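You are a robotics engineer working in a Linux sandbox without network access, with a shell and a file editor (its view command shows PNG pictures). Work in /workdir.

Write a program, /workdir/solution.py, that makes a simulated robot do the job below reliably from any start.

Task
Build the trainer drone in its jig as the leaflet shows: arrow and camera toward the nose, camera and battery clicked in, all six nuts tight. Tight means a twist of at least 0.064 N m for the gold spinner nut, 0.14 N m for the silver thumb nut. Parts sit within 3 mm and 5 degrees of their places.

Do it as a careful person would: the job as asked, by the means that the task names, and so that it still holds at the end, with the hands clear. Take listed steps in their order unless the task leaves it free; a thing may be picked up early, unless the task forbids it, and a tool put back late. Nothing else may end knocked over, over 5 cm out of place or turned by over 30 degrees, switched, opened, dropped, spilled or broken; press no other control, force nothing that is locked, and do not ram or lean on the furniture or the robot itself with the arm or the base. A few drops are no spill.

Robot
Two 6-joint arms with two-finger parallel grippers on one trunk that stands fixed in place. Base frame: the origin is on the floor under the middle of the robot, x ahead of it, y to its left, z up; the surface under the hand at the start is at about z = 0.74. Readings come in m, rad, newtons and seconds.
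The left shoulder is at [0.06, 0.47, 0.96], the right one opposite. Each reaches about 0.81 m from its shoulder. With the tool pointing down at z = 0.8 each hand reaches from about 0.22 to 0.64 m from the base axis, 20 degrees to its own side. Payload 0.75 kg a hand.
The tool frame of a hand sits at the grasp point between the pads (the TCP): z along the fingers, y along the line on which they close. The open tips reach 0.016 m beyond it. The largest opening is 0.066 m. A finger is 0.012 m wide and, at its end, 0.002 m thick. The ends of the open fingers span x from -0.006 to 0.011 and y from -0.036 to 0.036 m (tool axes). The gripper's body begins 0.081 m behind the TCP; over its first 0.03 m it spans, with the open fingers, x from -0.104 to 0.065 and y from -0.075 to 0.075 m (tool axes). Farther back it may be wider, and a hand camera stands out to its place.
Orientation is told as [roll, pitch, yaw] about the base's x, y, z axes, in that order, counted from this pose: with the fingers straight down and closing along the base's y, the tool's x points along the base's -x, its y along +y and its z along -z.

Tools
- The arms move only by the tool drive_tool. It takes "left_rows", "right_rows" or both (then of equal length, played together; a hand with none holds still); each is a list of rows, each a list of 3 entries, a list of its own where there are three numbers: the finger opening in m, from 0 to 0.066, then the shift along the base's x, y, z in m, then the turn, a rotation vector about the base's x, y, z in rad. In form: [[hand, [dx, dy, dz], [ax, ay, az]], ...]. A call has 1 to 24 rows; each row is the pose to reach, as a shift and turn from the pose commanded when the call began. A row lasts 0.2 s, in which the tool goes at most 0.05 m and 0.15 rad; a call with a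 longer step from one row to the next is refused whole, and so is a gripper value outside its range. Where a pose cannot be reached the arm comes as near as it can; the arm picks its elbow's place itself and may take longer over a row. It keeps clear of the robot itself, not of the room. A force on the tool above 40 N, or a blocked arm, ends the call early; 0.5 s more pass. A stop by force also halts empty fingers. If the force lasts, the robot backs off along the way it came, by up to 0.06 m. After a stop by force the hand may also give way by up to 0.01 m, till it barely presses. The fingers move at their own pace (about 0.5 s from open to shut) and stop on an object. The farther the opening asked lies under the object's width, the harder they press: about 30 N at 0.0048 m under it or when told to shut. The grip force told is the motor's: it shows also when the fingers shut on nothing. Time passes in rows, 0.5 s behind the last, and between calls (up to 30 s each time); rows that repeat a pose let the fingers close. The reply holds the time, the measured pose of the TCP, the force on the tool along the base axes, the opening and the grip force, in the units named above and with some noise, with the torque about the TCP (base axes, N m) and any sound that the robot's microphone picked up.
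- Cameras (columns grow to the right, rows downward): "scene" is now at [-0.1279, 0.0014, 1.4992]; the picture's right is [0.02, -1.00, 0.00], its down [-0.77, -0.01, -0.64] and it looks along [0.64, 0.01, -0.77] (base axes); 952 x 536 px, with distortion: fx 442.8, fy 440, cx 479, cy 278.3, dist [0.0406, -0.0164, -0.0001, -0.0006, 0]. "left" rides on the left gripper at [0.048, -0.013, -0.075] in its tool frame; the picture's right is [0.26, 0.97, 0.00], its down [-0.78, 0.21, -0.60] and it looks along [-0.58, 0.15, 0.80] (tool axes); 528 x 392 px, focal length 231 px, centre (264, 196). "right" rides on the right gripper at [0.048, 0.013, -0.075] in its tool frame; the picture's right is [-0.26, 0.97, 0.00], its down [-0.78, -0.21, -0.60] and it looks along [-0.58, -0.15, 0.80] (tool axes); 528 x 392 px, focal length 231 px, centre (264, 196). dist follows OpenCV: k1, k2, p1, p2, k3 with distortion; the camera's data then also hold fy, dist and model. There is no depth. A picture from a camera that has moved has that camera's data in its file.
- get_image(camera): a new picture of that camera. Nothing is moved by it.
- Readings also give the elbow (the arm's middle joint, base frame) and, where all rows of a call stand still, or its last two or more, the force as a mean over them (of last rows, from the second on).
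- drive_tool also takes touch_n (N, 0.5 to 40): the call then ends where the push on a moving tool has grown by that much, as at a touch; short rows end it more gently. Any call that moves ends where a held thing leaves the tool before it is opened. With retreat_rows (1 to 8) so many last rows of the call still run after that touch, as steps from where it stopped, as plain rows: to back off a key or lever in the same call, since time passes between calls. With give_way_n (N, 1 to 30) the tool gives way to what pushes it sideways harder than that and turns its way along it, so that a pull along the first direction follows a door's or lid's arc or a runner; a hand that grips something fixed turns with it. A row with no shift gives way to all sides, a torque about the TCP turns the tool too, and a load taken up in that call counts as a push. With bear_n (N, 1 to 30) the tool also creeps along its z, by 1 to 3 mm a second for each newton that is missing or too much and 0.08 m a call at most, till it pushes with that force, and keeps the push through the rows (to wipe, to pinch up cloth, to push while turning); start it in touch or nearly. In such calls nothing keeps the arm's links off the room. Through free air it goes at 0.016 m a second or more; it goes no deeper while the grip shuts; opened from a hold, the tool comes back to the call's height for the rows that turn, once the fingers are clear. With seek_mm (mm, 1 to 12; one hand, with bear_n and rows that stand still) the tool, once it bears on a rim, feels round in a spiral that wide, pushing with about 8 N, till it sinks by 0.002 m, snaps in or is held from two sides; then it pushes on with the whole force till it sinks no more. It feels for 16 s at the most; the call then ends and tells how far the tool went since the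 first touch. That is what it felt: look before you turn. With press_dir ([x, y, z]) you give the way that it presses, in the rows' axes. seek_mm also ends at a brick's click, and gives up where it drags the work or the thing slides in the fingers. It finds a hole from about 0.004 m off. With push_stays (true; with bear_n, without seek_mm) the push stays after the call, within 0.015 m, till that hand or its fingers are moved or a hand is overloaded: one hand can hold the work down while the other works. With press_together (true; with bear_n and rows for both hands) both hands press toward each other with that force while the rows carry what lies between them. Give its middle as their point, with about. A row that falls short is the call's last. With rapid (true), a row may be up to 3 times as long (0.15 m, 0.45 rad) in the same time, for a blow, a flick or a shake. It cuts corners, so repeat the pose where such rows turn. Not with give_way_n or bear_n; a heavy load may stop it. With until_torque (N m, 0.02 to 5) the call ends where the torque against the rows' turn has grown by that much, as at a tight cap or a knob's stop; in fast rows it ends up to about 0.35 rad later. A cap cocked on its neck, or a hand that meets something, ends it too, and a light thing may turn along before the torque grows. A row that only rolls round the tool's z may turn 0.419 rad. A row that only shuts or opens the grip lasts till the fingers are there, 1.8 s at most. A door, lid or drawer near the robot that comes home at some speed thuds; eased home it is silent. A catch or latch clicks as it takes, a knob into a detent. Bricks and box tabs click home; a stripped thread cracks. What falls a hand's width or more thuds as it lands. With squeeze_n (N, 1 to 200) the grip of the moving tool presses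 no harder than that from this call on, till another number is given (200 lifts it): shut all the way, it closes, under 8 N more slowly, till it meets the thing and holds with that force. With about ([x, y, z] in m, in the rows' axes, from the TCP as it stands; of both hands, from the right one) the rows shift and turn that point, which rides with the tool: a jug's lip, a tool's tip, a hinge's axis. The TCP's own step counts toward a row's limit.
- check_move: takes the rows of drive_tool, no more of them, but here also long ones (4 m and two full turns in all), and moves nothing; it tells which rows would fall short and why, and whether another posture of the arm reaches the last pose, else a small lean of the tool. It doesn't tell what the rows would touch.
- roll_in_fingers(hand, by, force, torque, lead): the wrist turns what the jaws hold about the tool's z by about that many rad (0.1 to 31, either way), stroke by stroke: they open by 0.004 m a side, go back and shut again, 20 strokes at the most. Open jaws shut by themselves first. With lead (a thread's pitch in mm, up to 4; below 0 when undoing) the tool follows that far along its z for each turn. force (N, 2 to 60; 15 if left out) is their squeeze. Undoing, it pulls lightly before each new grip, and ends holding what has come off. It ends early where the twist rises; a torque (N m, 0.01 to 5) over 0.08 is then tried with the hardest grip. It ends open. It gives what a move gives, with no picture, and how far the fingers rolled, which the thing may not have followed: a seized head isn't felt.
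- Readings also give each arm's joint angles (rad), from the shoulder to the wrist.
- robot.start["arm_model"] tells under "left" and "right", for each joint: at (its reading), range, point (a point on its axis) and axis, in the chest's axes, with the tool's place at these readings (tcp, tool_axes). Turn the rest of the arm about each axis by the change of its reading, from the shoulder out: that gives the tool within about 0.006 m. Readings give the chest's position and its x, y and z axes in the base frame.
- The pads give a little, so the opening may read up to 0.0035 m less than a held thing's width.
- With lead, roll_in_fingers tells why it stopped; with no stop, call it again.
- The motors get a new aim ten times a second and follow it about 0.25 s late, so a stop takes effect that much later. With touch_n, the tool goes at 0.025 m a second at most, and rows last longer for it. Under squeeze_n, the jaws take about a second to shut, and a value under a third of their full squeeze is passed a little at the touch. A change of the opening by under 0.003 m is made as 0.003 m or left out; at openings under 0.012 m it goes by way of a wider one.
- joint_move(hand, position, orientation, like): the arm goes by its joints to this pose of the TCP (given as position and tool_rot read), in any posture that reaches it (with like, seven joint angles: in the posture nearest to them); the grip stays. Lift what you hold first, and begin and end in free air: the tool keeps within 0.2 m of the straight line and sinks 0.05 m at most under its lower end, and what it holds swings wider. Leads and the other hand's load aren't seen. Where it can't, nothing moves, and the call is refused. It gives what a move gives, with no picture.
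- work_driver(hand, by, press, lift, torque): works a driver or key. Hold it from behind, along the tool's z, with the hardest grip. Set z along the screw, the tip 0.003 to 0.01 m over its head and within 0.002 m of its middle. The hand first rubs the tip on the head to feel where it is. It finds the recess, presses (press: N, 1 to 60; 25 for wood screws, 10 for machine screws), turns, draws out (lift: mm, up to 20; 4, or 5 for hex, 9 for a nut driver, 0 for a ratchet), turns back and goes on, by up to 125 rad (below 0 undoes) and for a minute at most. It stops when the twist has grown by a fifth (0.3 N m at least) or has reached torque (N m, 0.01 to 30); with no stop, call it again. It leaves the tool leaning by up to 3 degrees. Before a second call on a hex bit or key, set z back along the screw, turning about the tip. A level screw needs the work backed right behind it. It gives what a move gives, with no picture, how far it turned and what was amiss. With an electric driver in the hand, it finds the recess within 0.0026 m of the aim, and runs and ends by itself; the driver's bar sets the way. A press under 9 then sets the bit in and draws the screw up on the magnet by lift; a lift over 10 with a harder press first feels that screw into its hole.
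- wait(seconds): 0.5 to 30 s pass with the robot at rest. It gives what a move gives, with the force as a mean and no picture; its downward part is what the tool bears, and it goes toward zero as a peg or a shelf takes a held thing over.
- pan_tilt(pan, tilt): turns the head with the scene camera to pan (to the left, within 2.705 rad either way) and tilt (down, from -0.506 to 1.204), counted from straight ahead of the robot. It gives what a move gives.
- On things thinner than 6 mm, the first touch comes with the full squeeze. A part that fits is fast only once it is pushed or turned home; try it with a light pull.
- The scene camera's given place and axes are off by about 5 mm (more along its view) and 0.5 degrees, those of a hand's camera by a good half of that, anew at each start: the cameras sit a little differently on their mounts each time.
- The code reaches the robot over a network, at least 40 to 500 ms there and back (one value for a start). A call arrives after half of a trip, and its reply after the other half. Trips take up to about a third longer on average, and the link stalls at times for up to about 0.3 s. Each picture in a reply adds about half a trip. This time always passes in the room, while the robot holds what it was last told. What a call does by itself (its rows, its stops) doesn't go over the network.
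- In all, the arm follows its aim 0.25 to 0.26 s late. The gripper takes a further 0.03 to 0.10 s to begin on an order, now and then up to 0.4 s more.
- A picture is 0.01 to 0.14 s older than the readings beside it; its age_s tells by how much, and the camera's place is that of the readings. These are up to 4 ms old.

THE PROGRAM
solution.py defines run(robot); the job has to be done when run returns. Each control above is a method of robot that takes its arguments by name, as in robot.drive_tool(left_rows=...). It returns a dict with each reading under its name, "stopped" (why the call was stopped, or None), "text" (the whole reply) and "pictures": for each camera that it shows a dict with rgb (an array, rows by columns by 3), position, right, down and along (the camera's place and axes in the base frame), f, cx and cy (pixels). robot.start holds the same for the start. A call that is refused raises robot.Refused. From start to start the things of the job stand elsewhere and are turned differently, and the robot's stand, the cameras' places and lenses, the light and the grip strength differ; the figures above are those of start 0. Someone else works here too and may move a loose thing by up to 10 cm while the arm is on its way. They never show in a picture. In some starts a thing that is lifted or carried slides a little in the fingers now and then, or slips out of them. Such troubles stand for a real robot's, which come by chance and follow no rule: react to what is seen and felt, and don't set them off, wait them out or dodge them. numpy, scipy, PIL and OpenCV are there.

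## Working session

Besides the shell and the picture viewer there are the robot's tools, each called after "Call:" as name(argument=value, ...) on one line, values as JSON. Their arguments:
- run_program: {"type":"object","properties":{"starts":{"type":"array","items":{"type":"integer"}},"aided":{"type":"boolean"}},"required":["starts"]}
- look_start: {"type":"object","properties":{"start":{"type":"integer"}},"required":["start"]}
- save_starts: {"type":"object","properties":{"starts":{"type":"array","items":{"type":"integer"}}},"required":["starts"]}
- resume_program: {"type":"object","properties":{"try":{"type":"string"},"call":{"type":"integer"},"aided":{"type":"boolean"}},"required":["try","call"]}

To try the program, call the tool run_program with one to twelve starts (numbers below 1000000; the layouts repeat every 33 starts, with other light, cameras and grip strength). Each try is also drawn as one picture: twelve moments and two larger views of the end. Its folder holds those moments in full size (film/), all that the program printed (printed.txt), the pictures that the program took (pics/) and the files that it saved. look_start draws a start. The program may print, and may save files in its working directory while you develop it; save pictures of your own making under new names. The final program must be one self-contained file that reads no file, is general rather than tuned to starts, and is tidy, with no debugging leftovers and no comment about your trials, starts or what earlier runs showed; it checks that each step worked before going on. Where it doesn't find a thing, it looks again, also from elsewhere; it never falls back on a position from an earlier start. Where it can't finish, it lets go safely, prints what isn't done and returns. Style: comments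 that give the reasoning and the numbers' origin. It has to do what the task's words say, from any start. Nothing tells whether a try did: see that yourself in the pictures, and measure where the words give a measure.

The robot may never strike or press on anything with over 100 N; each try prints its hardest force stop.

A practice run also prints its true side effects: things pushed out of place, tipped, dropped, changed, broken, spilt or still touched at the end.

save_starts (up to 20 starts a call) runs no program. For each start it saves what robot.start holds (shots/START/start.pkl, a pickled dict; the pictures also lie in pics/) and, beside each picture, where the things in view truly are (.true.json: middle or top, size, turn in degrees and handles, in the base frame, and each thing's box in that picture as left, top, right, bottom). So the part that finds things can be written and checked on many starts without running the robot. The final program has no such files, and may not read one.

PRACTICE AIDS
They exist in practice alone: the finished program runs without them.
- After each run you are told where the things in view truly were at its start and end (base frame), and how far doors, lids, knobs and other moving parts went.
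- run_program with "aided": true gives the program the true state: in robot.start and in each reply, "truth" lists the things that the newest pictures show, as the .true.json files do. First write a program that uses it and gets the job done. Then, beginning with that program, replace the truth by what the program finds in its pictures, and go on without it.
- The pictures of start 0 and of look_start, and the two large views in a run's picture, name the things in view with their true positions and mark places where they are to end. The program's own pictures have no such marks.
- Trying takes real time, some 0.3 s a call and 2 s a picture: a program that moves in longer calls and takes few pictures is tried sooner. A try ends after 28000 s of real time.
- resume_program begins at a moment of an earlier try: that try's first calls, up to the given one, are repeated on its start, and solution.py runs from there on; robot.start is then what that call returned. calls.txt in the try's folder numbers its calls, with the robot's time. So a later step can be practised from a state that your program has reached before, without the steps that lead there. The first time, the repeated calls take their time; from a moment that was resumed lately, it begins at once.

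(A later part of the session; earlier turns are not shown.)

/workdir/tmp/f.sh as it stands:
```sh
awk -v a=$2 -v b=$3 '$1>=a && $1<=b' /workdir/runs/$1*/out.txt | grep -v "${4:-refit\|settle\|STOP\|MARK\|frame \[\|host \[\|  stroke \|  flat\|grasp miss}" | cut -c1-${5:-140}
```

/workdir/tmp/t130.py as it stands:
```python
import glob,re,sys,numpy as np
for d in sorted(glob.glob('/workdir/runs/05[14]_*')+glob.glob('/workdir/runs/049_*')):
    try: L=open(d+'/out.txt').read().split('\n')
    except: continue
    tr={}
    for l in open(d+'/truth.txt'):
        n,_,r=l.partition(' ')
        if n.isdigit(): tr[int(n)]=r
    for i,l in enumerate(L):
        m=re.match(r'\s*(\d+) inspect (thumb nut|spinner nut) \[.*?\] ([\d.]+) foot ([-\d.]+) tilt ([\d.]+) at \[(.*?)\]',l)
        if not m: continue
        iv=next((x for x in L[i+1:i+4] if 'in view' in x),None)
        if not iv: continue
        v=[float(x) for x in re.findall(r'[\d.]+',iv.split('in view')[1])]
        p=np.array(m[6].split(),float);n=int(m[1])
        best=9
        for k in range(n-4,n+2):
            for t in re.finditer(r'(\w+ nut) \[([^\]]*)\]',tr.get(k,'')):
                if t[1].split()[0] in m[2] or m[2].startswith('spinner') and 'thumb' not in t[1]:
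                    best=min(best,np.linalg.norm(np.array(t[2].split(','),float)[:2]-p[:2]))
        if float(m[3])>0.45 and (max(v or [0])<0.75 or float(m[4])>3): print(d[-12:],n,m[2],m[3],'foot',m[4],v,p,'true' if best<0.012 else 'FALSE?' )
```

```bash
cd /workdir; cat dev/screw.py
```

```text
from fitter import *
#--
PITCH = 0.8 * MM
# For each kind of nut: its width, the twist that counts as tight, and the squeeze for tightening. The pads slip at
# 0.4 to 0.7 times the squeeze times the width, which is well over that twist and too little to strip the thread.
NUTS = {THUMB_NUT: (19.6 * MM, 0.14, 28), SPINNER: (13.8 * MM, 0.064, 19)}
# How high above a nut's seat the fingertips may stay (mm), each with a cost: the pads roll off a nut that stands
# still the sooner, the less of it they cover. At 9.3 mm they pass over the battery's fence.
TIP_HEIGHTS = {THUMB_NUT: {3.5: 0.0, 5.0: 0.15, 6.5: 0.35, 9.3: 1.7}, SPINNER: {3.5: 0.0, 5.0: 0.5}}
HEADING_STEP = math.radians(4)
# The pictures give a nut's height to within this.
HEIGHT_DOUBT = 1.2 * MM
# A nut that stands lower than this may be on its seat already.
NEARLY_DOWN = 2.8 * MM


def best_stroke(hands, room, kind, seat, firm):
    """The hand, its first pose and the angle for a clockwise sweep round a nut, at one lean and with ease.

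    A light stroke is as long as fits in one call, 128 degrees. A firm one is deep, and ends after 48 degrees.
    """
    best, longest, width = (-np.inf, None, None, 0), 12 if firm else 32, NUTS[kind][0]
    for hand, (low, price), lean in itertools.product(hands, TIP_HEIGHTS[kind].items(), np.radians(np.arange(-44, 61, 4))):
        # At a forward lean the camera looks down along the nut, and tells its height badly.
        price = price if firm else 0.2 * price + 0.3 * (lean > 0.25)
        if math.log(longest) - price < best[0]:
            continue
        headings = bearing(hand, seat[:3, 3]) - HEADING_STEP * np.arange(-67, 68)
        R = tool_turn(0, lean)
        tools = np.array([pose(rot_z(heading), seat[:3, 3]) for heading in headings]) @ pose(R, (low * MM + tip_drop(lean)) * UP - R @ PAD)
        q, cost = hand.joints_for(tools), strain(hand, tools)
        ok = cost < 0.8
        for opening in (width, width + 8 * MM):
            ok[ok] = room.headroom(hand_at(tools[ok], opening), 2) > MM
        # The hand may be 3 mm low, and a finger that opens against the battery's fence drags the drone out of its jig.
        opens = ok.copy()
        opens[ok] = room.headroom(hand_at(tools[ok], width + 9 * MM), 2) > 3.2 * MM
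        steps, run = abs(np.diff(q, axis=0)), 0
        for i in range(1, len(tools)):
            run = min(run + 1, longest) if ok[i] and ok[i - 1] and steps[i - 1].max() < 0.25 else 0
            if run > 2:
                # The less the shoulder has to move, the truer the stroke.
                worth = (math.log(run - 1.5) - price - 1.5 * (not opens[i]) - 0.8 * cost[i - run:i + 1].max()
                         - 15 * steps[i - run:i, 1].mean())
                best = max(best, (worth, hand, tools[i - run], run * HEADING_STEP), key=lambda stroke: stroke[0])
    return best[1:]


class Runner:
    """Turns a nut clockwise, stroke by stroke. The tool cannot stand upright so far out, so it sweeps round a cone.

    Its poses are laid out round the nut's seat. error is how the jig appears shifted to the hand in this posture.
    """

    def __init__(self, fitter, nut, seat, firm):
        self.fitter, self.nut, self.seat, self.firm = fitter, nut, seat, firm
        self.error, self.centre = np.eye(4), np.zeros(3)
        self.width, self.tight, self.squeeze = NUTS[nut.kind]
        # A motor may stand some millimetres off the seat, and then the strokes move along with it.
        room = fitter.room(nut, *([] if nut.kind.host else [fitter.host(nut.kind, seat)]))
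        self.hand, self.first, self.sweep = best_stroke(fitter.hands, room, nut.kind, seat, firm)
        if self.hand is None:
            raise Trouble(f'no hand can turn the {nut.kind.name}')
        log('stroke', self.hand.side, math.degrees(self.sweep), 'lean', math.degrees(math.acos(-self.first[2, 2])) * np.sign(self.first[2, 0]), 'firm' * firm, 'pad', (apply(self.first, PAD)[2] - seat[2, 3]) * 1e3)  #D
        self.sway = fitter.sway_of(nut)
        # Some 6 degrees of each stroke go into the slack of the wrist and the pads.
        self.drop = PITCH * (self.sweep - 0.1) / (2 * math.pi)
        self.lay_out(self.sweep)

    def lay_out(self, sweep):
        """Divides a sweep into rows of 8 degrees, with three shorter ones at each end."""
        count = np.arange(round(sweep / (2 * HEADING_STEP)) + 3)
        shares = np.cumsum(np.r_[0, np.minimum(4, 1 + np.minimum(count, count[::-1]))])
        self.shares = shares / shares[-1]
        self.laid_out = np.array([turned(self.first, rot_z(-sweep * share), self.seat[:3, 3]) for share in self.shares])

    @property
    def tools(self):
        return pose(None, self.centre) @ self.laid_out

    @property
    def height(self):
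        return self.nut.T[2, 3] - self.seat[2, 3]

    @property
    def twist(self):
        """The twist about the nut's axis. Only the torque about the tool's own is free of the large joints' friction."""
        axis = self.hand.reading[:3, 2]
        return self.hand.reply[self.hand.side + '_ft_torque'] @ axis / axis[2]

    def miss(self, k):
        return apply(self.hand.T, PAD) - apply(self.tools[k], PAD)

    def path_through(self, tools):
        """Joint angles for some poses and a last, slight clockwise roll, so that the wrist's friction always reads alike."""
        path = self.hand.joints_for(tools)
        return np.vstack([path, path[-1] + (0, 0, 0, 0, 0, 0.02 * MIRROR[self.hand.side])])

    def approach(self):
        """Comes down round the nut at the sweep's end, and looks at it from there and from the sweep's start."""
        hand, fitter = self.hand, self.fitter
        hand.opening = self.width + 0.013
        fitter.travel(hand, shifted(self.tools[-1], 0.025 * UP))
        shots = [hand.look()]
        self.error = fitter.locate_frame(shots, self.nut.middle, self.error)
        self.aim_at(shots)
        hand.opening = self.width + 0.010
        hand.go(self.tools[-1], 0.04, free=False)
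        shots = self.look_both_ways()
        self.error = fitter.locate_frame(shots, self.nut.middle, self.error)
        self.aim_at(shots)

    def aim_at(self, shots):
        """Measures the nut, and centres the strokes on it. A motor arm that has swivelled is drawn back a little."""
        fitter, nut = self.fitter, self.nut
        others = [(part.kind.shape, self.error @ part.T) for part in fitter.fixtures[:1] + fitter.built if part.kind not in PROPS and part is not nut]
        # Only the two ends of a long stroke differ enough for their pictures to give a height.
        gauges = len(shots) > 1 and not self.firm
        T = fitter.find_nut(shots, nut, self.error @ nut.T, others, (2 if gauges else 0.3) * MM)
        log('nut', self.height * 1e3, '->', ((inv(self.error @ self.seat) @ T)[:3, 3] * 1e3).round(1), truth('nut', self.seat))  #D
        nut.T = pose(self.seat[:3, :3], (inv(self.error) @ T)[:3, 3])
        if gauges:
            nut.to_go = max(0.0, self.height) + HEIGHT_DOUBT
        swivel = (nut.T - self.seat)[:3, 3] @ self.sway
        # While the nut stands high, the fingers keep farther from what lies below.
        rise = 0.5 * np.clip(self.height - 2 * MM, 0, 3.5 * MM)
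        self.centre = T[:3, 3] - self.seat[:3, 3] + (rise - self.height) * UP - np.clip(swivel, -MM, MM) * self.sway

    def swing_back(self):
        """Opens the fingers and goes back to the sweep's start in an arch, which keeps them off what lies below."""
        hand = self.hand
        arch = np.array([shifted(T, 4 * MM * UP * math.sin(math.pi * share) ** 0.5) for T, share in zip(self.tools, self.shares)])
        path = self.path_through(arch[::-1])
        back = hand.leads(path)
        hand.send([back[0], self.width + 0.009, *back[1:], back[-1], back[-1]])
        hand.learn_aim(path[-1])

    def look_both_ways(self):
        first = self.hand.look()
        self.swing_back()
        return [first, self.hand.look()]

    def get_round(self):
        """Makes sure that the open fingers stand round the nut at the sweep's start."""
        if norm(self.miss(0)) > 2.5 * MM:
            log('  again', self.miss(0) * 1e3)  #D
            self.hand.go(shifted(self.tools[0], 0.008 * UP), 0.05)
            self.hand.go(self.tools[0], 0.04)
            if self.hand.settle(self.tools[0]) > 4 * MM:
                raise Trouble(f'the fingers do not get round the {self.nut.kind.name}')

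    def stroke(self, squeeze):
        """Grips the nut and sweeps round. Returns by how much the twist then exceeds that on the open hand."""
        hand, idle = self.hand, self.twist
        self.get_round()
        start = self.miss(0)  #D
        self.nut.T, self.nut.to_go = shifted(self.nut.T, -np.clip(self.height, 0, self.drop) * UP), self.nut.to_go - self.drop
        # The hand bears down a little while it grips, so as not to lift the drone. No nut takes as much as 0.8 N m.
        ahead = hand.leads(self.path_through(pose(None, -0.7 * MM * UP) @ self.tools))
        try:
            hand.send([0.0, ahead[0], *ahead, ahead[-1]], squeeze_n=squeeze, until_torque=0.8)
        except Stopped:
            # Mostly the pads have rolled off the nut, which they do only when it stands still.
            self.nut.to_go -= PITCH / 2
            raise
        log('  stroke', squeeze, (start * 1e3).round(1), (self.miss(-1) * 1e3).round(1), hand.width * 1e3, hand.reply[hand.side + '_grip_force'], 'tz', self.twist, idle, self.twist - idle)  #D
        if abs(hand.width - self.width) > 3.5 * MM or heard(hand.reply, 'crack'):
            raise Trouble(f'the {self.nut.kind.name} gives way')
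        # A stroke ends within 2.5 mm of its height, unless the frame has climbed onto one of the jig's tabs.
        if self.miss(-1)[2] > 2.8 * MM:
            raise Trouble(f'the {self.nut.kind.name} has risen')
        return self.twist - idle

    def turn(self, drop, squeeze, astray=np.inf):
        """Strokes that should lower the nut by drop, unless one ends astray, and a look. Returns the drop that is due."""
        for count in range(1, math.ceil(drop / self.drop) + 1):
            self.stroke(squeeze)
            if count * self.drop >= drop or norm(self.miss(-1)[:2]) > astray:
                break
            self.swing_back()
        self.hand.send([self.width + 0.009] * 2)
        self.aim_at(self.look_both_ways())
        return count * self.drop

    def run_down(self, lowest):
        """Turns the nut down to a height with a light grip, looking after every two turns at the most."""
        before, due, stalls = self.height, 0.0, 0
        while self.height > lowest + 0.3 * MM:
            due += self.turn(min(2 * PITCH, self.height - lowest), 10 + 3 * stalls, 3 * MM)
            if due > PITCH:
                stalls += before - self.height < 0.4 * due
                before, due = self.height, 0.0
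            if stalls and self.height < NEARLY_DOWN:
                return
            if stalls > 2:
                if self.height > THREAD[self.nut.kind] - MM:
                    self.fitter.unseat(self.nut)
                raise Trouble(f'the {self.nut.kind.name} does not run down')

    def feel(self):
        """The twist that the nut holds. It rises and falls with the nut's facets, so the strokes differ in length."""
        twists = []
        for share in (1.0, 0.8, 0.6) * 2:
            self.lay_out(share * self.sweep)
            twists.append(self.stroke(self.squeeze))
            self.swing_back()
        self.lay_out(self.sweep)
        log('  FEEL', np.round(twists, 2))  #D
        return sorted(twists)[-2]

    def tighten(self):
        """Makes the strokes that are still to go, in the last of which the pads slip, and measures the twist.

        The wrist's torque is a rough gauge, so it also does if the nut has had three more turns than it has room for.
        """
        while self.nut.to_go > -3 * PITCH:
            drop = min(PITCH, self.nut.to_go - 4 * self.drop)
            if drop < self.drop and self.feel() > self.tight:
                return
            self.turn(drop if drop >= self.drop else PITCH / 2, self.squeeze)

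    def draw(self, shift):
        """Grips the nut and draws it aside.

        That takes up to 6 N, for which the soft arm has to aim up to 25 mm farther, and about 2 mm spring back.
        """
        hand, way = self.hand, unit(shift)
        self.centre = self.centre + np.clip((self.nut.T - self.seat)[:3, 3] @ self.sway, -MM, MM) * self.sway
        self.get_round()
        hand.send([0.0] * 3, squeeze_n=self.squeeze)
        start = hand.T
        # If the robot stops the pull for its force, the next look tells how far the motor has come.
        with contextlib.suppress(Stopped):
            for reach in np.arange(0.005, 0.03, 0.003):
                hand.go(shifted(start, reach * (way - 0.15 * UP)), 0.03, free=False)
                log('  draw', reach * 1e3, (hand.T - start)[:3, 3] * 1e3)  #D
                if (hand.T - start)[:3, 3] @ way > norm(shift) + 0.5 * MM:
                    break
        self.fitter.let_go(hand)
```

```bash
cd /workdir; bash tmp/f.sh 054_start164 992 1140 'settle\|in hand\|flat\|in view\|refit\|frame \[\|host \[\|AUDIT\|MARK\|match' 130 | head -64; echo; bash tmp/f.sh 054_start163 2383 2494 'settle\|in hand\|flat\|in view\|refit\|frame \[\|host \[\|AUDIT\|MARK\|match' 130 | head -40
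```

```text
 992   stroke 28 [0.1 1.  1.5] [-1.1 -0.3  0.8] 17.90 28.30 tz -0.06 0.04 -0.09
 994   stroke 28 [ 1.1 -0.7 -0.1] [-1.8 -0.  -0.4] 17.90 28.30 tz -0.02 0.06 -0.07
 996   stroke 28 [ 0.8 -0.9  0. ] [-2.1 -0.  -0.1] 18.10 27.90 tz -0.00 0.12 -0.13
 998   stroke 28 [ 1.  -0.3  0.2] [-1.2  0.  -0.7] 17.90 28.00 tz 0.07 0.09 -0.02
1000   stroke 28 [ 1.4 -1.3 -1.6] [-2.7  0.2 -1.8] 18.10 28.00 tz -0.01 0.04 -0.05
1002   stroke 28 [0.6 0.  0.1] [-2.5  0.3 -0.3] 18.10 27.90 tz 0.09 0.04 0.05
1004   stroke 28 [ 0.7 -0.4  0.3] [-2.4  0.4 -0.1] 17.90 28.40 tz 0.04 -0.01 0.05
1008 nut 0.44 -> [-1.7  0.9  0.8] ([0.557, -0.1], 0.805, -46.0, 0)
1009 STOP drive_tool stopped in row 12 (right hand): the held thing left the tool; the commanded pose is now the measured one
1009 TROUBLE the right hand was stopped: stopped in row 12 (right hand): the held thing left the tool; the commanded pose is now t
1016 stroke right 48.00 lean -32.00 firm pad 11.69
1018 nut 0.70 -> [-1.2  0.7  1.4] ([0.557, -0.1], 0.806, -46.0, 0)
1022 nut 1.42 -> [-1.1  1.   1.2] ([0.557, -0.1], 0.805, -46.0, 0)
1023   stroke 28 [ 1.6 -0.8  0.8] [-0.2 -0.6  0.4] 17.90 27.60 tz 0.04 0.13 -0.09
1025   stroke 28 [ 1.7 -0.4  1. ] [-0.3 -1.   0.6] 17.90 28.10 tz 0.01 -0.06 0.06
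1027   stroke 28 [ 0.8 -0.3  1. ] [-0.1 -1.5  0.3] 17.90 28.10 tz -0.02 0.05 -0.06
1029   stroke 28 [ 1.   0.3 -0.1] [-1.  -1.2 -0.4] 18.10 28.10 tz 0.04 0.12 -0.08
1031   stroke 28 [ 0.8 -0.3 -0. ] [-1.6 -0.7 -0.7] 18.10 28.00 tz -0.00 0.07 -0.07
1035 nut 0.75 -> [-1.6  0.2  1.3] ([0.557, -0.1], 0.805, -46.0, 0)
1036   stroke 28 [1.4 0.4 0.2] [-1.9  0.1 -0.3] 18.10 28.50 tz 0.03 0.01 0.02
1038 STOP drive_tool stopped in row 13 (right hand): the held thing left the tool; the commanded pose is now the measured one
1038 TROUBLE the right hand was stopped: stopped in row 13 (right hand): the held thing left the tool; the commanded pose is now t
1048 bear 12 [505.051 -97.352 821.343] [ 5.3  4.9 15.7]
1048 frame raised -1.06
1049 bear 1 [504.148 -98.062 821.525] [-3.1 -4.1  7.9]
1050 stroke right 48.00 lean -32.00 firm pad 11.69
1052 nut 1.11 -> [-1.4  1.   1.7] ([0.556, -0.1], 0.806, -46.0, 0)
1056 nut 1.72 -> [-1.4  1.1  1.6] ([0.556, -0.1], 0.806, -46.0, 0)
1056   again [2.791 1.875 2.608]
1061   stroke 28 [ 1.5 -0.2  1.9] [-1.5  1.4  1.2] 17.70 28.10 tz -0.10 0.09 -0.19
1062   again [0.792 1.954 1.528]
1067   stroke 28 [0.6 0.6 1.7] [-0.1 -0.5  1.1] 18.70 28.10 tz 0.26 0.10 0.16
1069   stroke 28 [0.4 1.2 1.1] [-0.2 -0.7  1.1] 18.70 28.00 tz 0.23 -0.08 0.31
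1070   again [ 2.44  -2.2   -0.484]
1075 STOP drive_tool stopped in row 12 (right hand): the held thing left the tool; the commanded pose is now the measured one
1075 TROUBLE the right hand was stopped: stopped in row 12 (right hand): the held thing left the tool; the commanded pose is now t
1085 bear 12 [505.057 -97.853 821.54 ] [-1.  -1.5 16.1]
1085 frame raised -0.86
1086 bear 1 [503.752 -98.463 821.415] [-11.3 -10.8   7.9]
1087 stroke right 48.00 lean -32.00 firm pad 11.69
1089 nut 1.18 -> [-1.2  0.8  1.6] ([0.557, -0.1], 0.806, -46.0, 0)
1093 nut 1.57 -> [-0.8  1.   1.2] ([0.557, -0.1], 0.805, -46.0, 0)
1094   stroke 28 [ 1.4 -0.3  0.6] [-1.2 -0.6  0. ] 17.90 27.60 tz 0.08 0.07 0.01
1096   stroke 28 [ 1.2 -0.7 -0.2] [-0.8 -0.9 -0.2] 18.90 27.60 tz 0.06 0.08 -0.02
1098   stroke 28 [ 1.3 -1.4 -0.2] [-0.4 -0.9 -0.4] 18.90 28.30 tz 0.25 -0.04 0.28
1100   stroke 28 [0.1 1.4 1.5] [-1.  -0.8  0.8] 17.90 28.10 tz 0.10 -0.04 0.14
1102   stroke 28 [ 1.  -0.1 -0.2] [-1.  -0.9 -0.2] 18.90 28.40 tz 0.11 0.07 0.04
1104   stroke 28 [ 1.  -0.   0.1] [-1.8 -1.  -0.1] 18.90 27.90 tz 0.37 -0.09 0.46
1105   FEEL [ 0.01 -0.02  0.28  0.14  0.04  0.46]
1110 TIGHT 1.29 ([0.557, -0.1], 0.806, -46.0, 0)
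1110 stroke right 44.00 lean 24.00 firm pad 11.27
1113 nut 0.00 -> [-0.7  0.2  0.7] ([0.453, -0.1], 0.806, 81.0, 0)
1117 nut 0.69 -> [-0.7  0.2  1.5] ([0.453, -0.1], 0.806, 81.0, 0)
1118   stroke 28 [1.8 0.1 1.4] [-1.7  1.6  0.7] 18.70 28.10 tz 0.12 0.08 0.04
1120   stroke 28 [1.  1.1 0.5] [-2.5  1.5  0.3] 18.90 28.00 tz 0.27 0.07 0.20
1122   stroke 28 [-0.1  0.4 -0. ] [-2.8  0.9 -0.2] 18.20 28.10 tz 0.30 0.10 0.20
1124   stroke 28 [0.2 1.2 1. ] [-3.1  2.1  0.4] 18.70 28.20 tz 0.22 0.15 0.07
1126   stroke 28 [ 0.1 -0.1  0. ] [-4.3  1.5 -0.4] 18.30 27.90 tz 0.37 0.08 0.28
1128   stroke 28 [-0.4 -0.1 -0.4] [-2.2  0.9 -0.8] 18.30 28.10 tz 0.36 0.09 0.27
1129   FEEL [0.04 0.2  0.2  0.07 0.28 0.27]
1134 TIGHT 0.96 ([0.453, -0.1], 0.806, 81.0, 0)

2383 PLACED white propeller [-0.4 0.2 0.3 | 0.1 -0.0 -0.0] 0.73 free [-0.4 0.2 0.6 | 0.4 -0.2 -0.0] 0.74
2389 PLACED red motor arm [0.7 -0.9 -0.1 | 0.0 0.1 1.8] 0.53 free [0.8 -1.1 -0.2 | 0.6 0.2 2.0] 0.53
2393    sides 0.82 0.51 1.00
2393 inspect blue propeller [-1.0 1.3 -0.5 | -0.5 0.1 0.2] 0.82 foot -0.54 tilt 0.48 at [ 0.311 -0.159  0.743]
2393 move blue propeller right 0.77 True [421.6 -236.5 791.7 | -0.1 0.0 76.3] hold [0. 0. 5.] lean 20.01
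2398 grasp miss [-0.7 -1.5 -1.3 | 0.2 -0.2 0.0]
2399 closed 10.60 of 12.60 [-1.7 -0.2 -1.2 | 0.2 -0.2 -0.1]
2401    slid [0.5 -0.2 -0.6 | 3.7 -0.7 -8.9] 0.73
2401    slid [5.7 -0.3 -7.2 | -6.9 -4.8 0.5] 0.41
2402 STOP drive_tool stopped in row 17 (right hand): the held thing left the tool; the commanded pose is now the measured one
2402 SOUND heard: thud
2402 TROUBLE the right hand was stopped: stopped in row 17 (right hand): the held thing left the tool; the commanded pose is now t
2413 PLACED red motor arm [-0.1 0.1 -0.1 | 0.0 0.1 -0.0] 0.51 free [-0.0 -0.2 -0.4 | 0.7 0.1 0.3] 0.52
2423    sides 0.80 0.31 1.00
2423 inspect blue propeller [0.0 0.0 -0.2 | 0.0 -0.2 0.0] 0.80 foot -0.21 tilt 0.20 at [ 0.325 -0.179  0.743]
2423 sighted [(array([ 0.325, -0.179,  0.744]), False)]
2423 search blue propeller 1 -> 0 [(array([ 0.325, -0.179,  0.744]), np.float64(0.8))]
2427    sides 0.80 0.48 1.00
2427 inspect blue propeller [-0.1 0.0 -0.2 | 0.1 0.2 -0.0] 0.80 foot -0.19 tilt 0.25 at [ 0.325 -0.179  0.743]
2427 move blue propeller right 0.94 True [421.7 -236.4 791.5 | -0.0 -0.1 -43.7] hold [0. 0. 5.] lean 16.01
2433 grasp miss [-0.5 0.3 3.1 | -0.1 0.1 0.1]
2434 closed 10.80 of 12.60 [-0.7 0.3 3.6 | -0.0 0.2 0.1]
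2436    slid [-1.8 -0.3 0.1 | 2.3 -0.1 -1.4] 0.70
2436    slid [-2.0 -0.3 0.4 | 2.1 0.6 -1.4] 0.72
2437 STOP drive_tool stopped in row 17 (right hand): the held thing left the tool; the commanded pose is now the measured one
2437 TROUBLE the right hand was stopped: stopped in row 17 (right hand): the held thing left the tool; the commanded pose is now t
2448 PLACED red motor arm [0.1 -0.1 -0.1 | 0.0 0.0 0.0] 0.52 free [0.2 -0.3 -0.2 | 0.7 0.1 0.3] 0.52
2458    sides 0.77 0.52 0.99
2458 inspect blue propeller [0.0 -0.1 -0.2 | -0.7 0.0 -0.0] 0.77 foot -0.77 tilt 5.96 at [ 0.367 -0.181  0.745]
2458 sighted [(array([ 0.367, -0.181,  0.744]), False)]
2458 search blue propeller 1 -> 0 [(array([ 0.367, -0.181,  0.744]), np.float64(0.77))]
2462    sides 0.77 0.49 0.99
2462 inspect blue propeller [0.5 -0.3 1.3 | -4.8 -2.3 -0.2] 0.77 foot -0.45 tilt 5.84 at [ 0.367 -0.181  0.745]
2462 move blue propeller right 0.77 True [421.6 -236.5 791.3 | 0.1 -0.2 -118.7] hold [0. 0. 5.] lean 20.25
2469 grasp miss [-0.8 0.7 2.0 | -0.1 0.0 0.2]
2470 closed 10.80 of 12.60 [-1.2 1.3 3.0 | -0.1 0.1 0.4]
2472    slid [-1.9 -0.1 0.3 | 4.1 2.6 1.0] 0.75
2472    slid [-0.1 -0.0 0.2 | -0.2 0.3 -0.1] 0.75
2476    slid [-0.8 -0.2 0.8 | 0.5 1.6 0.1] 0.72
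2479 peck [0. 0.] [0. 0. 0.] [-0.5 -0.   6.7] inf
```

```bash
cd /workdir; sed -i 's/if float(m\[3\])>0.45 and (max(v or \[0\])<0.75 or float(m\[4\])>3)/if float(m[3])>0.5 and v and np.mean(v)<0.7 and max(v)>0.3 and "start136" not in d and "start162" not in d/' tmp/t130.py; python tmp/t130.py | head -30; grep -h "FINISHED\|END rss" runs/054_*/out.txt | cut -c1-80 | head -30; cat dev/geo.py dev/paints.py dev/shape.py dev/arm.py
```

```text
049_start135 579 thumb nut 0.79 foot -2.49 [0.033, 0.767] [0.415 0.431 0.745] true
051_start148 640 thumb nut 0.82 foot 0.69 [0.983, 0.05] [0.557 0.01  0.752] FALSE?
051_start148 725 thumb nut 0.76 foot 9.66 [0.917, 0.033] [0.556 0.017 0.76 ] FALSE?
051_start150 1299 spinner nut 0.74 foot -5.04 [0.0, 1.0] [0.642 0.119 0.743] FALSE?
051_start150 1303 spinner nut 0.74 foot -1.67 [0.0, 1.0] [0.64  0.122 0.747] FALSE?
051_start150 1313 spinner nut 0.73 foot -3.48 [0.0, 1.0] [0.641 0.121 0.745] FALSE?
051_start150 1323 spinner nut 0.75 foot -3.13 [0.0, 1.0] [0.641 0.121 0.745] FALSE?
051_start150 1333 spinner nut 0.73 foot -3.25 [0.0, 1.0] [0.641 0.121 0.745] FALSE?
051_start150 1343 spinner nut 0.75 foot -3.69 [0.0, 1.0] [0.641 0.121 0.744] FALSE?
051_start150 1353 spinner nut 0.74 foot -2.63 [0.0, 1.0] [0.64  0.121 0.746] FALSE?
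051_start150 1363 spinner nut 0.71 foot -2.65 [0.0, 1.0] [0.64  0.121 0.746] FALSE?
051_start150 1373 spinner nut 0.75 foot -3.44 [0.0, 1.0] [0.641 0.121 0.745] FALSE?
051_start150 1383 spinner nut 0.76 foot -3.78 [0.0, 1.0] [0.641 0.121 0.745] FALSE?
051_start150 1393 spinner nut 0.73 foot -2.51 [0.0, 1.0] [0.64  0.122 0.746] FALSE?
051_start150 1403 spinner nut 0.72 foot -2.85 [0.0, 1.0] [0.641 0.121 0.745] FALSE?
051_start150 1413 spinner nut 0.74 foot -4.20 [0.0, 1.0] [0.641 0.12  0.744] FALSE?
051_start150 1423 spinner nut 0.73 foot -2.64 [0.0, 1.0] [0.641 0.121 0.746] FALSE?
051_start150 1433 spinner nut 0.72 foot -1.99 [0.0, 1.0] [0.64  0.122 0.746] FALSE?
051_start150 1443 spinner nut 0.73 foot -2.13 [0.0, 1.0] [0.64  0.122 0.747] FALSE?
051_start150 1453 spinner nut 0.72 foot -1.57 [0.0, 1.0] [0.64  0.123 0.747] FALSE?
051_start150 1463 spinner nut 0.72 foot -2.17 [0.0, 1.0] [0.64  0.122 0.746] FALSE?
051_start150 1473 spinner nut 0.73 foot -3.39 [0.0, 1.0] [0.641 0.121 0.745] FALSE?
051_start150 1483 spinner nut 0.73 foot -1.80 [0.0, 1.0] [0.64  0.122 0.747] FALSE?
051_start150 1493 spinner nut 0.73 foot -2.36 [0.0, 1.0] [0.641 0.121 0.746] FALSE?
051_start150 1503 spinner nut 0.74 foot -2.13 [0.0, 1.0] [0.64  0.122 0.746] FALSE?
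051_start150 1513 spinner nut 0.74 foot -1.71 [0.0, 1.0] [0.64  0.122 0.747] FALSE?
051_start150 1523 spinner nut 0.73 foot -2.88 [0.0, 1.0] [0.641 0.121 0.745] FALSE?
051_start156 712 thumb nut 0.69 foot 16.87 [0.917, 0.183] [ 0.609 -0.086  0.765] FALSE?
051_start156 716 thumb nut 0.54 foot 20.14 [0.933, 0.1] [ 0.603 -0.095  0.768] FALSE?
054_start158 837 thumb nut 0.77 foot 4.17 [0.9, 0.417] [0.353 0.328 0.751] true
2337 FINISHED []
2442 FINISHED []
2442 END rss 361 cpu 294.94 clock 6717.50 wall 5126.42
2245 FINISHED []
2345 FINISHED []
2345 END rss 343 cpu 305.38 clock 6263.90 wall 4778.42
2574 FINISHED []
2668 FINISHED []
2668 END rss 345 cpu 381.34 clock 7492.00 wall 5955.52
2466 FINISHED []
2536 FINISHED []
2536 END rss 356 cpu 278.58 clock 7722.20 wall 6109.28
2594 FINISHED []
2689 FINISHED []
2689 END rss 338 cpu 333.92 clock 7026.10 wall 5233.58
1834 END rss 344 cpu 739.61 clock 4211.80 wall 2818.46
2911 END rss 355 cpu 928.16 clock 7551.60 wall 5713.54
2500 FINISHED []
2580 END rss 351 cpu 336.64 clock 7397.90 wall 5632.65
2108 FINISHED []
2253 FINISHED []
2253 END rss 342 cpu 273.66 clock 5960.20 wall 4519.55
1973 FINISHED []
2121 FINISHED []
2121 END rss 330 cpu 289.24 clock 5497.00 wall 4012.09
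2095 FINISHED []
2563 FINISHED []
2563 END rss 337 cpu 324.14 clock 7026.70 wall 5416.30
2083 FINISHED []
2150 FINISHED []
import contextlib
import copy
import itertools
import math

import cv2
import numpy as np
from scipy.optimize import least_squares
from scipy.spatial.transform import Rotation

from dlog import log, note, mark, show, truth  #D
MM = 0.001
UP = np.array([0.0, 0.0, 1.0])


def rot_x(a):
    c, s = math.cos(a), math.sin(a)
    return np.array([[1.0, 0, 0], [0, c, -s], [0, s, c]])


def rot_y(a):
    c, s = math.cos(a), math.sin(a)
    return np.array([[c, 0, s], [0, 1.0, 0], [-s, 0, c]])


def rot_z(a):
    c, s = math.cos(a), math.sin(a)
    return np.array([[c, -s, 0], [s, c, 0], [0, 0, 1.0]])


def rot(vector):
    return cv2.Rodrigues(np.array(vector, float))[0]


def turn_of(R):
    return Rotation.from_matrix(R[:3, :3]).as_rotvec()


def pose(R=None, p=(0, 0, 0)):
    T = np.eye(4)
    if R is not None:
        T[:3, :3] = R
    T[:3, 3] = p
    return T


def inv(T):
    return pose(T[:3, :3].T, -T[:3, :3].T @ T[:3, 3])


def apply(T, points):
    return np.asarray(points) @ T[:3, :3].T + T[:3, 3]


def shifted(T, d):
    return pose(T[:3, :3], T[:3, 3] + d)


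def turned(T, R, centre):
    """T turned by R about a point, both given in T's parent frame."""
    return pose(R @ T[:3, :3], R @ (T[:3, 3] - centre) + centre)


def yaw_of(T):
    return math.atan2(T[1, 0] - T[0, 1], T[0, 0] + T[1, 1])


def tilt_of(T):
    return math.acos(min(1.0, max(-1.0, T[2, 2])))


def wrap(a, period=2 * math.pi):
    return (a + period / 2) % period - period / 2


def norm(v):
    return np.linalg.norm(v, axis=-1)


def unit(v):
    return v / np.maximum(norm(v), 1e-12)[..., None]
from geo import *
#--
# Each paint: its colour where the bare table is (1, 1, 1), and the range of brightness that shade and gloss give it.
PAINTS = []


def paint(r, g, b, darkest, brightest):
    PAINTS.append((r, g, b, darkest, brightest))
    return len(PAINTS) - 1


UNKNOWN = paint(1.00, 1.00, 1.00, 0.00, 9.00)
BEIGE = paint(1.12, 1.07, 0.97, 0.45, 1.35)
GREY = paint(1.06, 1.04, 1.02, 0.45, 1.35)
ORANGE = paint(1.25, 0.55, 0.28, 0.35, 0.95)
RED = paint(1.08, 0.26, 0.28, 0.14, 0.80)
CRIMSON = paint(0.75, 0.22, 0.22, 0.05, 0.90)
COPPER = paint(0.30, 0.22, 0.22, 0.03, 0.45)
SLATE = paint(0.40, 0.40, 0.42, 0.20, 0.70)
CARBON = paint(0.42, 0.41, 0.41, 0.15, 0.62)
CLAMP = paint(0.62, 0.61, 0.61, 0.25, 1.00)
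STEEL = paint(1.00, 0.98, 0.95, 0.10, 1.70)
BLACK = paint(0.15, 0.15, 0.15, 0.00, 0.35)
YELLOW = paint(1.05, 0.72, 0.16, 0.30, 1.00)
GOLD = paint(0.85, 0.58, 0.15, 0.20, 1.20)
WOOD = paint(0.75, 0.55, 0.26, 0.12, 0.70)
TEAL = paint(0.22, 0.50, 0.52, 0.15, 0.65)
GREEN = paint(0.18, 0.32, 0.24, 0.10, 0.60)
BLUE = paint(0.28, 0.48, 1.10, 0.30, 0.85)
WHITE = paint(1.35, 1.33, 1.26, 0.90, 1.70)
PAPER = paint(1.20, 1.17, 1.13, 0.85, 1.50)
CREAM = paint(1.20, 1.15, 0.98, 0.70, 1.50)
SILVER = paint(0.95, 0.95, 0.98, 0.40, 1.60)
FINGER = paint(0.25, 0.25, 0.25, 0.00, 0.45)
PAINTS = np.array(PAINTS)


def tone(colour):
    """Brightness, and two colour differences that hardly change with it."""
    r, g, b = colour[..., 0], colour[..., 1], colour[..., 2]
    light = (r + g + b) / 3
    return light, (r - b) / (light + 0.1), (g - (r + b) / 2) / (light + 0.1)


LIGHT, WARM, LEAF = tone(PAINTS[:, :3])
SCATTER = 0.08 + 0.3 * np.hypot(WARM, LEAF)
SCATTER[UNKNOWN] = 99.0
# An edge between two faces of one paint is faint; on the curved parts it is only a seam of the model.
CONTRAST = 1 - 0.7 * np.eye(len(PAINTS))
CONTRAST[(BLUE, WHITE, GOLD, FINGER), (BLUE, WHITE, GOLD, FINGER)] = 0


def likeness(colour, paints):
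    """From 1 where a colour could be that paint to 0 where it could not."""
    light, warm, leaf = tone(colour)
    beyond = np.maximum(0, np.maximum(PAINTS[paints, 3] - light, light - PAINTS[paints, 4]))
    return np.exp(-0.5 * (((warm - WARM[paints]) ** 2 + (leaf - LEAF[paints]) ** 2) / SCATTER[paints] ** 2
                          + (beyond / 0.12) ** 2))


def suits(colour, paints):
    return 0.2 + 0.8 * likeness(colour, paints)
from geo import *
#--
SIDES = 20


def loft(low, high, paint, smooth=False):
    """A convex solid between two anticlockwise rings of corners, given in mm."""
    return np.array(low, float) * MM, np.array(high, float) * MM, paint, smooth


def prism(outline, z0, z1, paint):
    return loft([(x, y, z0) for x, y in outline], [(x, y, z1) for x, y in outline], paint)


def box(x0, x1, y0, y1, z0, z1, paint):
    x0, x1, y0, y1 = min(x0, x1), max(x0, x1), min(y0, y1), max(y0, y1)
    return prism([(x0, y0), (x1, y0), (x1, y1), (x0, y1)], z0, z1, paint)


def rod(x, y, z0, z1, r, paint, top=None, sides=SIDES):
    """A cylinder or, with another radius at the top, a cone. Its flats straddle the true circle."""
    a = np.arange(sides) * 2 * math.pi / sides
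    k = 2 / (1 + math.cos(math.pi / sides))
    low, high = ([(x + k * q * math.cos(t), y + k * q * math.sin(t), z) for t in a]
                 for q, z in ((r, z0), (top or r, z1)))
    return loft(low, high, paint, True)


def wall(inner, outer, half, z0, z1, bevel, paint, mid=0.0):
    """A locating wall across +x whose inner top edge is bevelled into a lead-in."""
    s = math.copysign(1, outer - inner)
    section = [(inner, z0), (outer, z0), (outer, z1), (inner + s * bevel, z1), (inner, z1 - bevel)][::int(s)]
    return loft([(x, mid + half, z) for x, z in section], [(x, mid - half, z) for x, z in section], paint)


def moved(solids, T):
    return [(apply(T, low), apply(T, high), paint, smooth) for low, high, paint, smooth in solids]


def spun(solids, degrees):
    return moved(solids, pose(rot_z(math.radians(degrees))))


class Shape:
    """Convex solids, laid out in flat arrays for ray casting and for listing their edges."""

    def __init__(self, solids):
        self.solids = solids
        self.paint = np.array([s[2] for s in solids])
        self.normals = np.zeros((len(solids), SIDES + 2, 3))
        self.offsets = np.ones((len(solids), SIDES + 2))
        edges, balls = [], []
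        for i, (low, high, _, smooth) in enumerate(solids):
            n = len(low)
            low2, high2 = np.roll(low, -1, 0), np.roll(high, -1, 0)
            side = unit(np.cross(high2 - low, high - low2))
            below, above = -unit(np.cross(low, low2).sum(0)), unit(np.cross(high, high2).sum(0))
            self.normals[i, :n + 2] = np.vstack([side, below, above])
            corners = np.vstack([low, high])
            self.offsets[i, :n + 2] = (corners @ self.normals[i, :n + 2].T).max(0)
            middle = (corners.min(0) + corners.max(0)) / 2
            balls.append([*middle, norm(corners - middle).max()])
            for a, b, other, sharp in ((low, low2, below, 1), (high, high2, above, 1),
                                       (low, high, np.roll(side, 1, 0), not smooth)):
                edges.append(np.hstack([a, b, side, np.broadcast_to(other, (n, 3)), np.tile([sharp, i], (n, 1))]))
        edges, self.balls = np.vstack(edges), np.array(balls)
        self.a, self.b, self.n1, self.n2 = (edges[:, k:k + 3] for k in (0, 3, 6, 9))
        self.sharp, self.owner = edges[:, 12] > 0, edges[:, 13].astype(int)
        self.low, self.high = self.a.min(0), np.maximum(self.a, self.b).max(0)
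        self.middle = (self.low + self.high) / 2
        self.radius = norm(self.high - self.middle)
        # Some 60 points spread through the solids, each solid getting a share by its surface.
        share = np.cumsum([np.prod(np.sort(np.ptp(np.vstack(s[:2]), axis=0))[1:]) for s in solids])
        chance = np.random.default_rng(0)
        corners = [np.vstack(solids[i][:2]) for i in np.searchsorted(share, (np.arange(60) + 0.5) / 60 * share[-1])]
        self.core = np.array([chance.dirichlet(np.full(len(c), 1.5 / len(c))) @ c for c in corners])

    def cast(self, origin, rays):
        """How far each unit ray gets before it meets a solid, and which solid that is (-1: none)."""
        to = self.balls[:, :3] - origin
        ray, solid = np.nonzero((to ** 2).sum(1) - (rays @ to.T) ** 2 < self.balls[:, 3] ** 2)
        slope = np.einsum('pkj,pj->pk', self.normals[solid], rays[ray])
        slope[slope == 0] = 1e-12
        t = (self.offsets - self.normals @ origin)[solid] / slope
        enter, leave = np.where(slope < 0, t, 0).max(1), np.where(slope > 0, t, np.inf).min(1)
        order = np.flatnonzero(enter < leave)
        order = order[np.argsort(-enter[order])]
        far, which = np.full(len(rays), np.inf), np.full(len(rays), -1)
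        far[ray[order]], which[ray[order]] = enter[order], solid[order]
        return far, which

    def distance(self, points):
        """The distance of each point from the nearest solid, a little short near corners."""
        return (np.einsum('skj,pj->psk', self.normals, points) - self.offsets).max(2).min(1)
from parts import *
#--
# Both arms, from robot.start["arm_model"]: waist, shoulder, elbow, forearm roll, wrist pitch, wrist roll.
SHOULDER = {'left': np.array([0.0598, 0.47, 0.96]), 'right': np.array([0.0598, -0.47, 0.96])}
MIRROR = {'left': -1, 'right': 1}
UPPER_ARM, CRANK, FOREARM, WRIST = math.hypot(0.3, 0.06), math.atan2(0.06, 0.3), 0.3, 0.2
# The joints' ranges, less a margin for their offsets and slack. The elbow and the wrist also keep a bend, as
# near a straight joint a small step of the tool is a large one for the arm.
LOWEST = np.array([-1.2, -0.9, 0.58, -2.0, 0.25, -2.95])
HIGHEST = np.array([1.9, 1.19, 2.6, 2.0, 2.1, 2.95])
# No aim goes beyond these: the robot would give up on it, and the commanded pose would be lost.
STOPS = LOWEST - (0.02, 0.1, 0.16, 0.1, 0.1, 0.1), HIGHEST + (0.1, 0.026, 0.1, 0.1, 0.1, 0.1)
DOWN = np.diag([-1.0, 1.0, -1.0])
WIDEST = 0.066


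def forward(side, q):
    s = MIRROR[side]
    upper = rot_z(s * q[0]) @ rot_y(q[1])
    fore = upper @ rot_y(q[2])
    R = fore @ rot_z(s * q[3]) @ rot_y(q[4]) @ rot_z(s * q[5])
    return pose(R, SHOULDER[side] + upper @ (0.06, 0, 0.3) + fore[:, 2] * FOREARM + R[:, 2] * WRIST)


def inverse(side, T):
    """The joint angles for one tool pose or a stack of them. Out of reach, the elbow comes out straight."""
    s, R = MIRROR[side], T[..., :3, :3]
    w = T[..., :3, 3] - R[..., 2] * WRIST - SHOULDER[side]
    d = np.clip(norm(w), 0.05, UPPER_ARM + FOREARM - 1e-9)
    waist = np.arctan2(w[..., 1], w[..., 0])
    shoulder = (np.arctan2(norm(w[..., :2]), w[..., 2]) - CRANK
                - np.arccos((UPPER_ARM ** 2 + d ** 2 - FOREARM ** 2) / (2 * UPPER_ARM * d)))
    elbow = CRANK + np.arccos((d ** 2 - UPPER_ARM ** 2 - FOREARM ** 2) / (2 * UPPER_ARM * FOREARM))
    ca, sa, cb, sb = (f(a)[..., None] for a in (waist, shoulder + elbow) for f in (np.cos, np.sin))
    out, y = ca * R[..., 0, :] + sa * R[..., 1, :], ca * R[..., 1, :] - sa * R[..., 0, :]
    x, z = cb * out - sb * R[..., 2, :], sb * out + cb * R[..., 2, :]
    return np.stack([s * waist, shoulder, elbow, s * np.arctan2(y[..., 2], x[..., 2]),
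                     np.arccos(np.clip(z[..., 2], -1, 1)), s * np.arctan2(z[..., 1], -z[..., 0])], -1)


def tool_turn(heading, lean):
    """The tool leaning from straight down toward a heading, with its camera on the low side."""
    return rot_z(heading) @ rot_y(-lean) @ DOWN


# A finger in sections along the tool's z: z, then its x and its y (from the inner face of the tip), in mm.
FINGER_SECTIONS = np.array([(16, -1.75, 8.19, 0, 1.17), (-28, -18.1, 16.8, 4.53, 20.6), (-42, -23.3, 19.8, 6.0, 25.5),
                            (-62, -31, 22, 8.0, 27.5), (-82, -22, 21, 9.0, 28)])


def finger_solids(width):
    rings = [[(x0, y0, z), (x1, y0, z), (x1, y1, z), (x0, y1, z)] for z, x0, x1, y0, y1 in FINGER_SECTIONS]
    one = [loft(low, high, FINGER) for high, low in zip(rings, rings[1:])]
    one += moved([rod(0, 0, 7, 26, 9.5, FINGER, sides=12)], pose(rot_x(-math.pi / 2), (17.5 * MM, 0, -52 * MM)))
    one = moved(one, pose(None, (0, width / 2, 0)))
    return one + [(low[::-1] * (1, -1, 1), high[::-1] * (1, -1, 1), paint, smooth) for low, high, paint, smooth in one]
```

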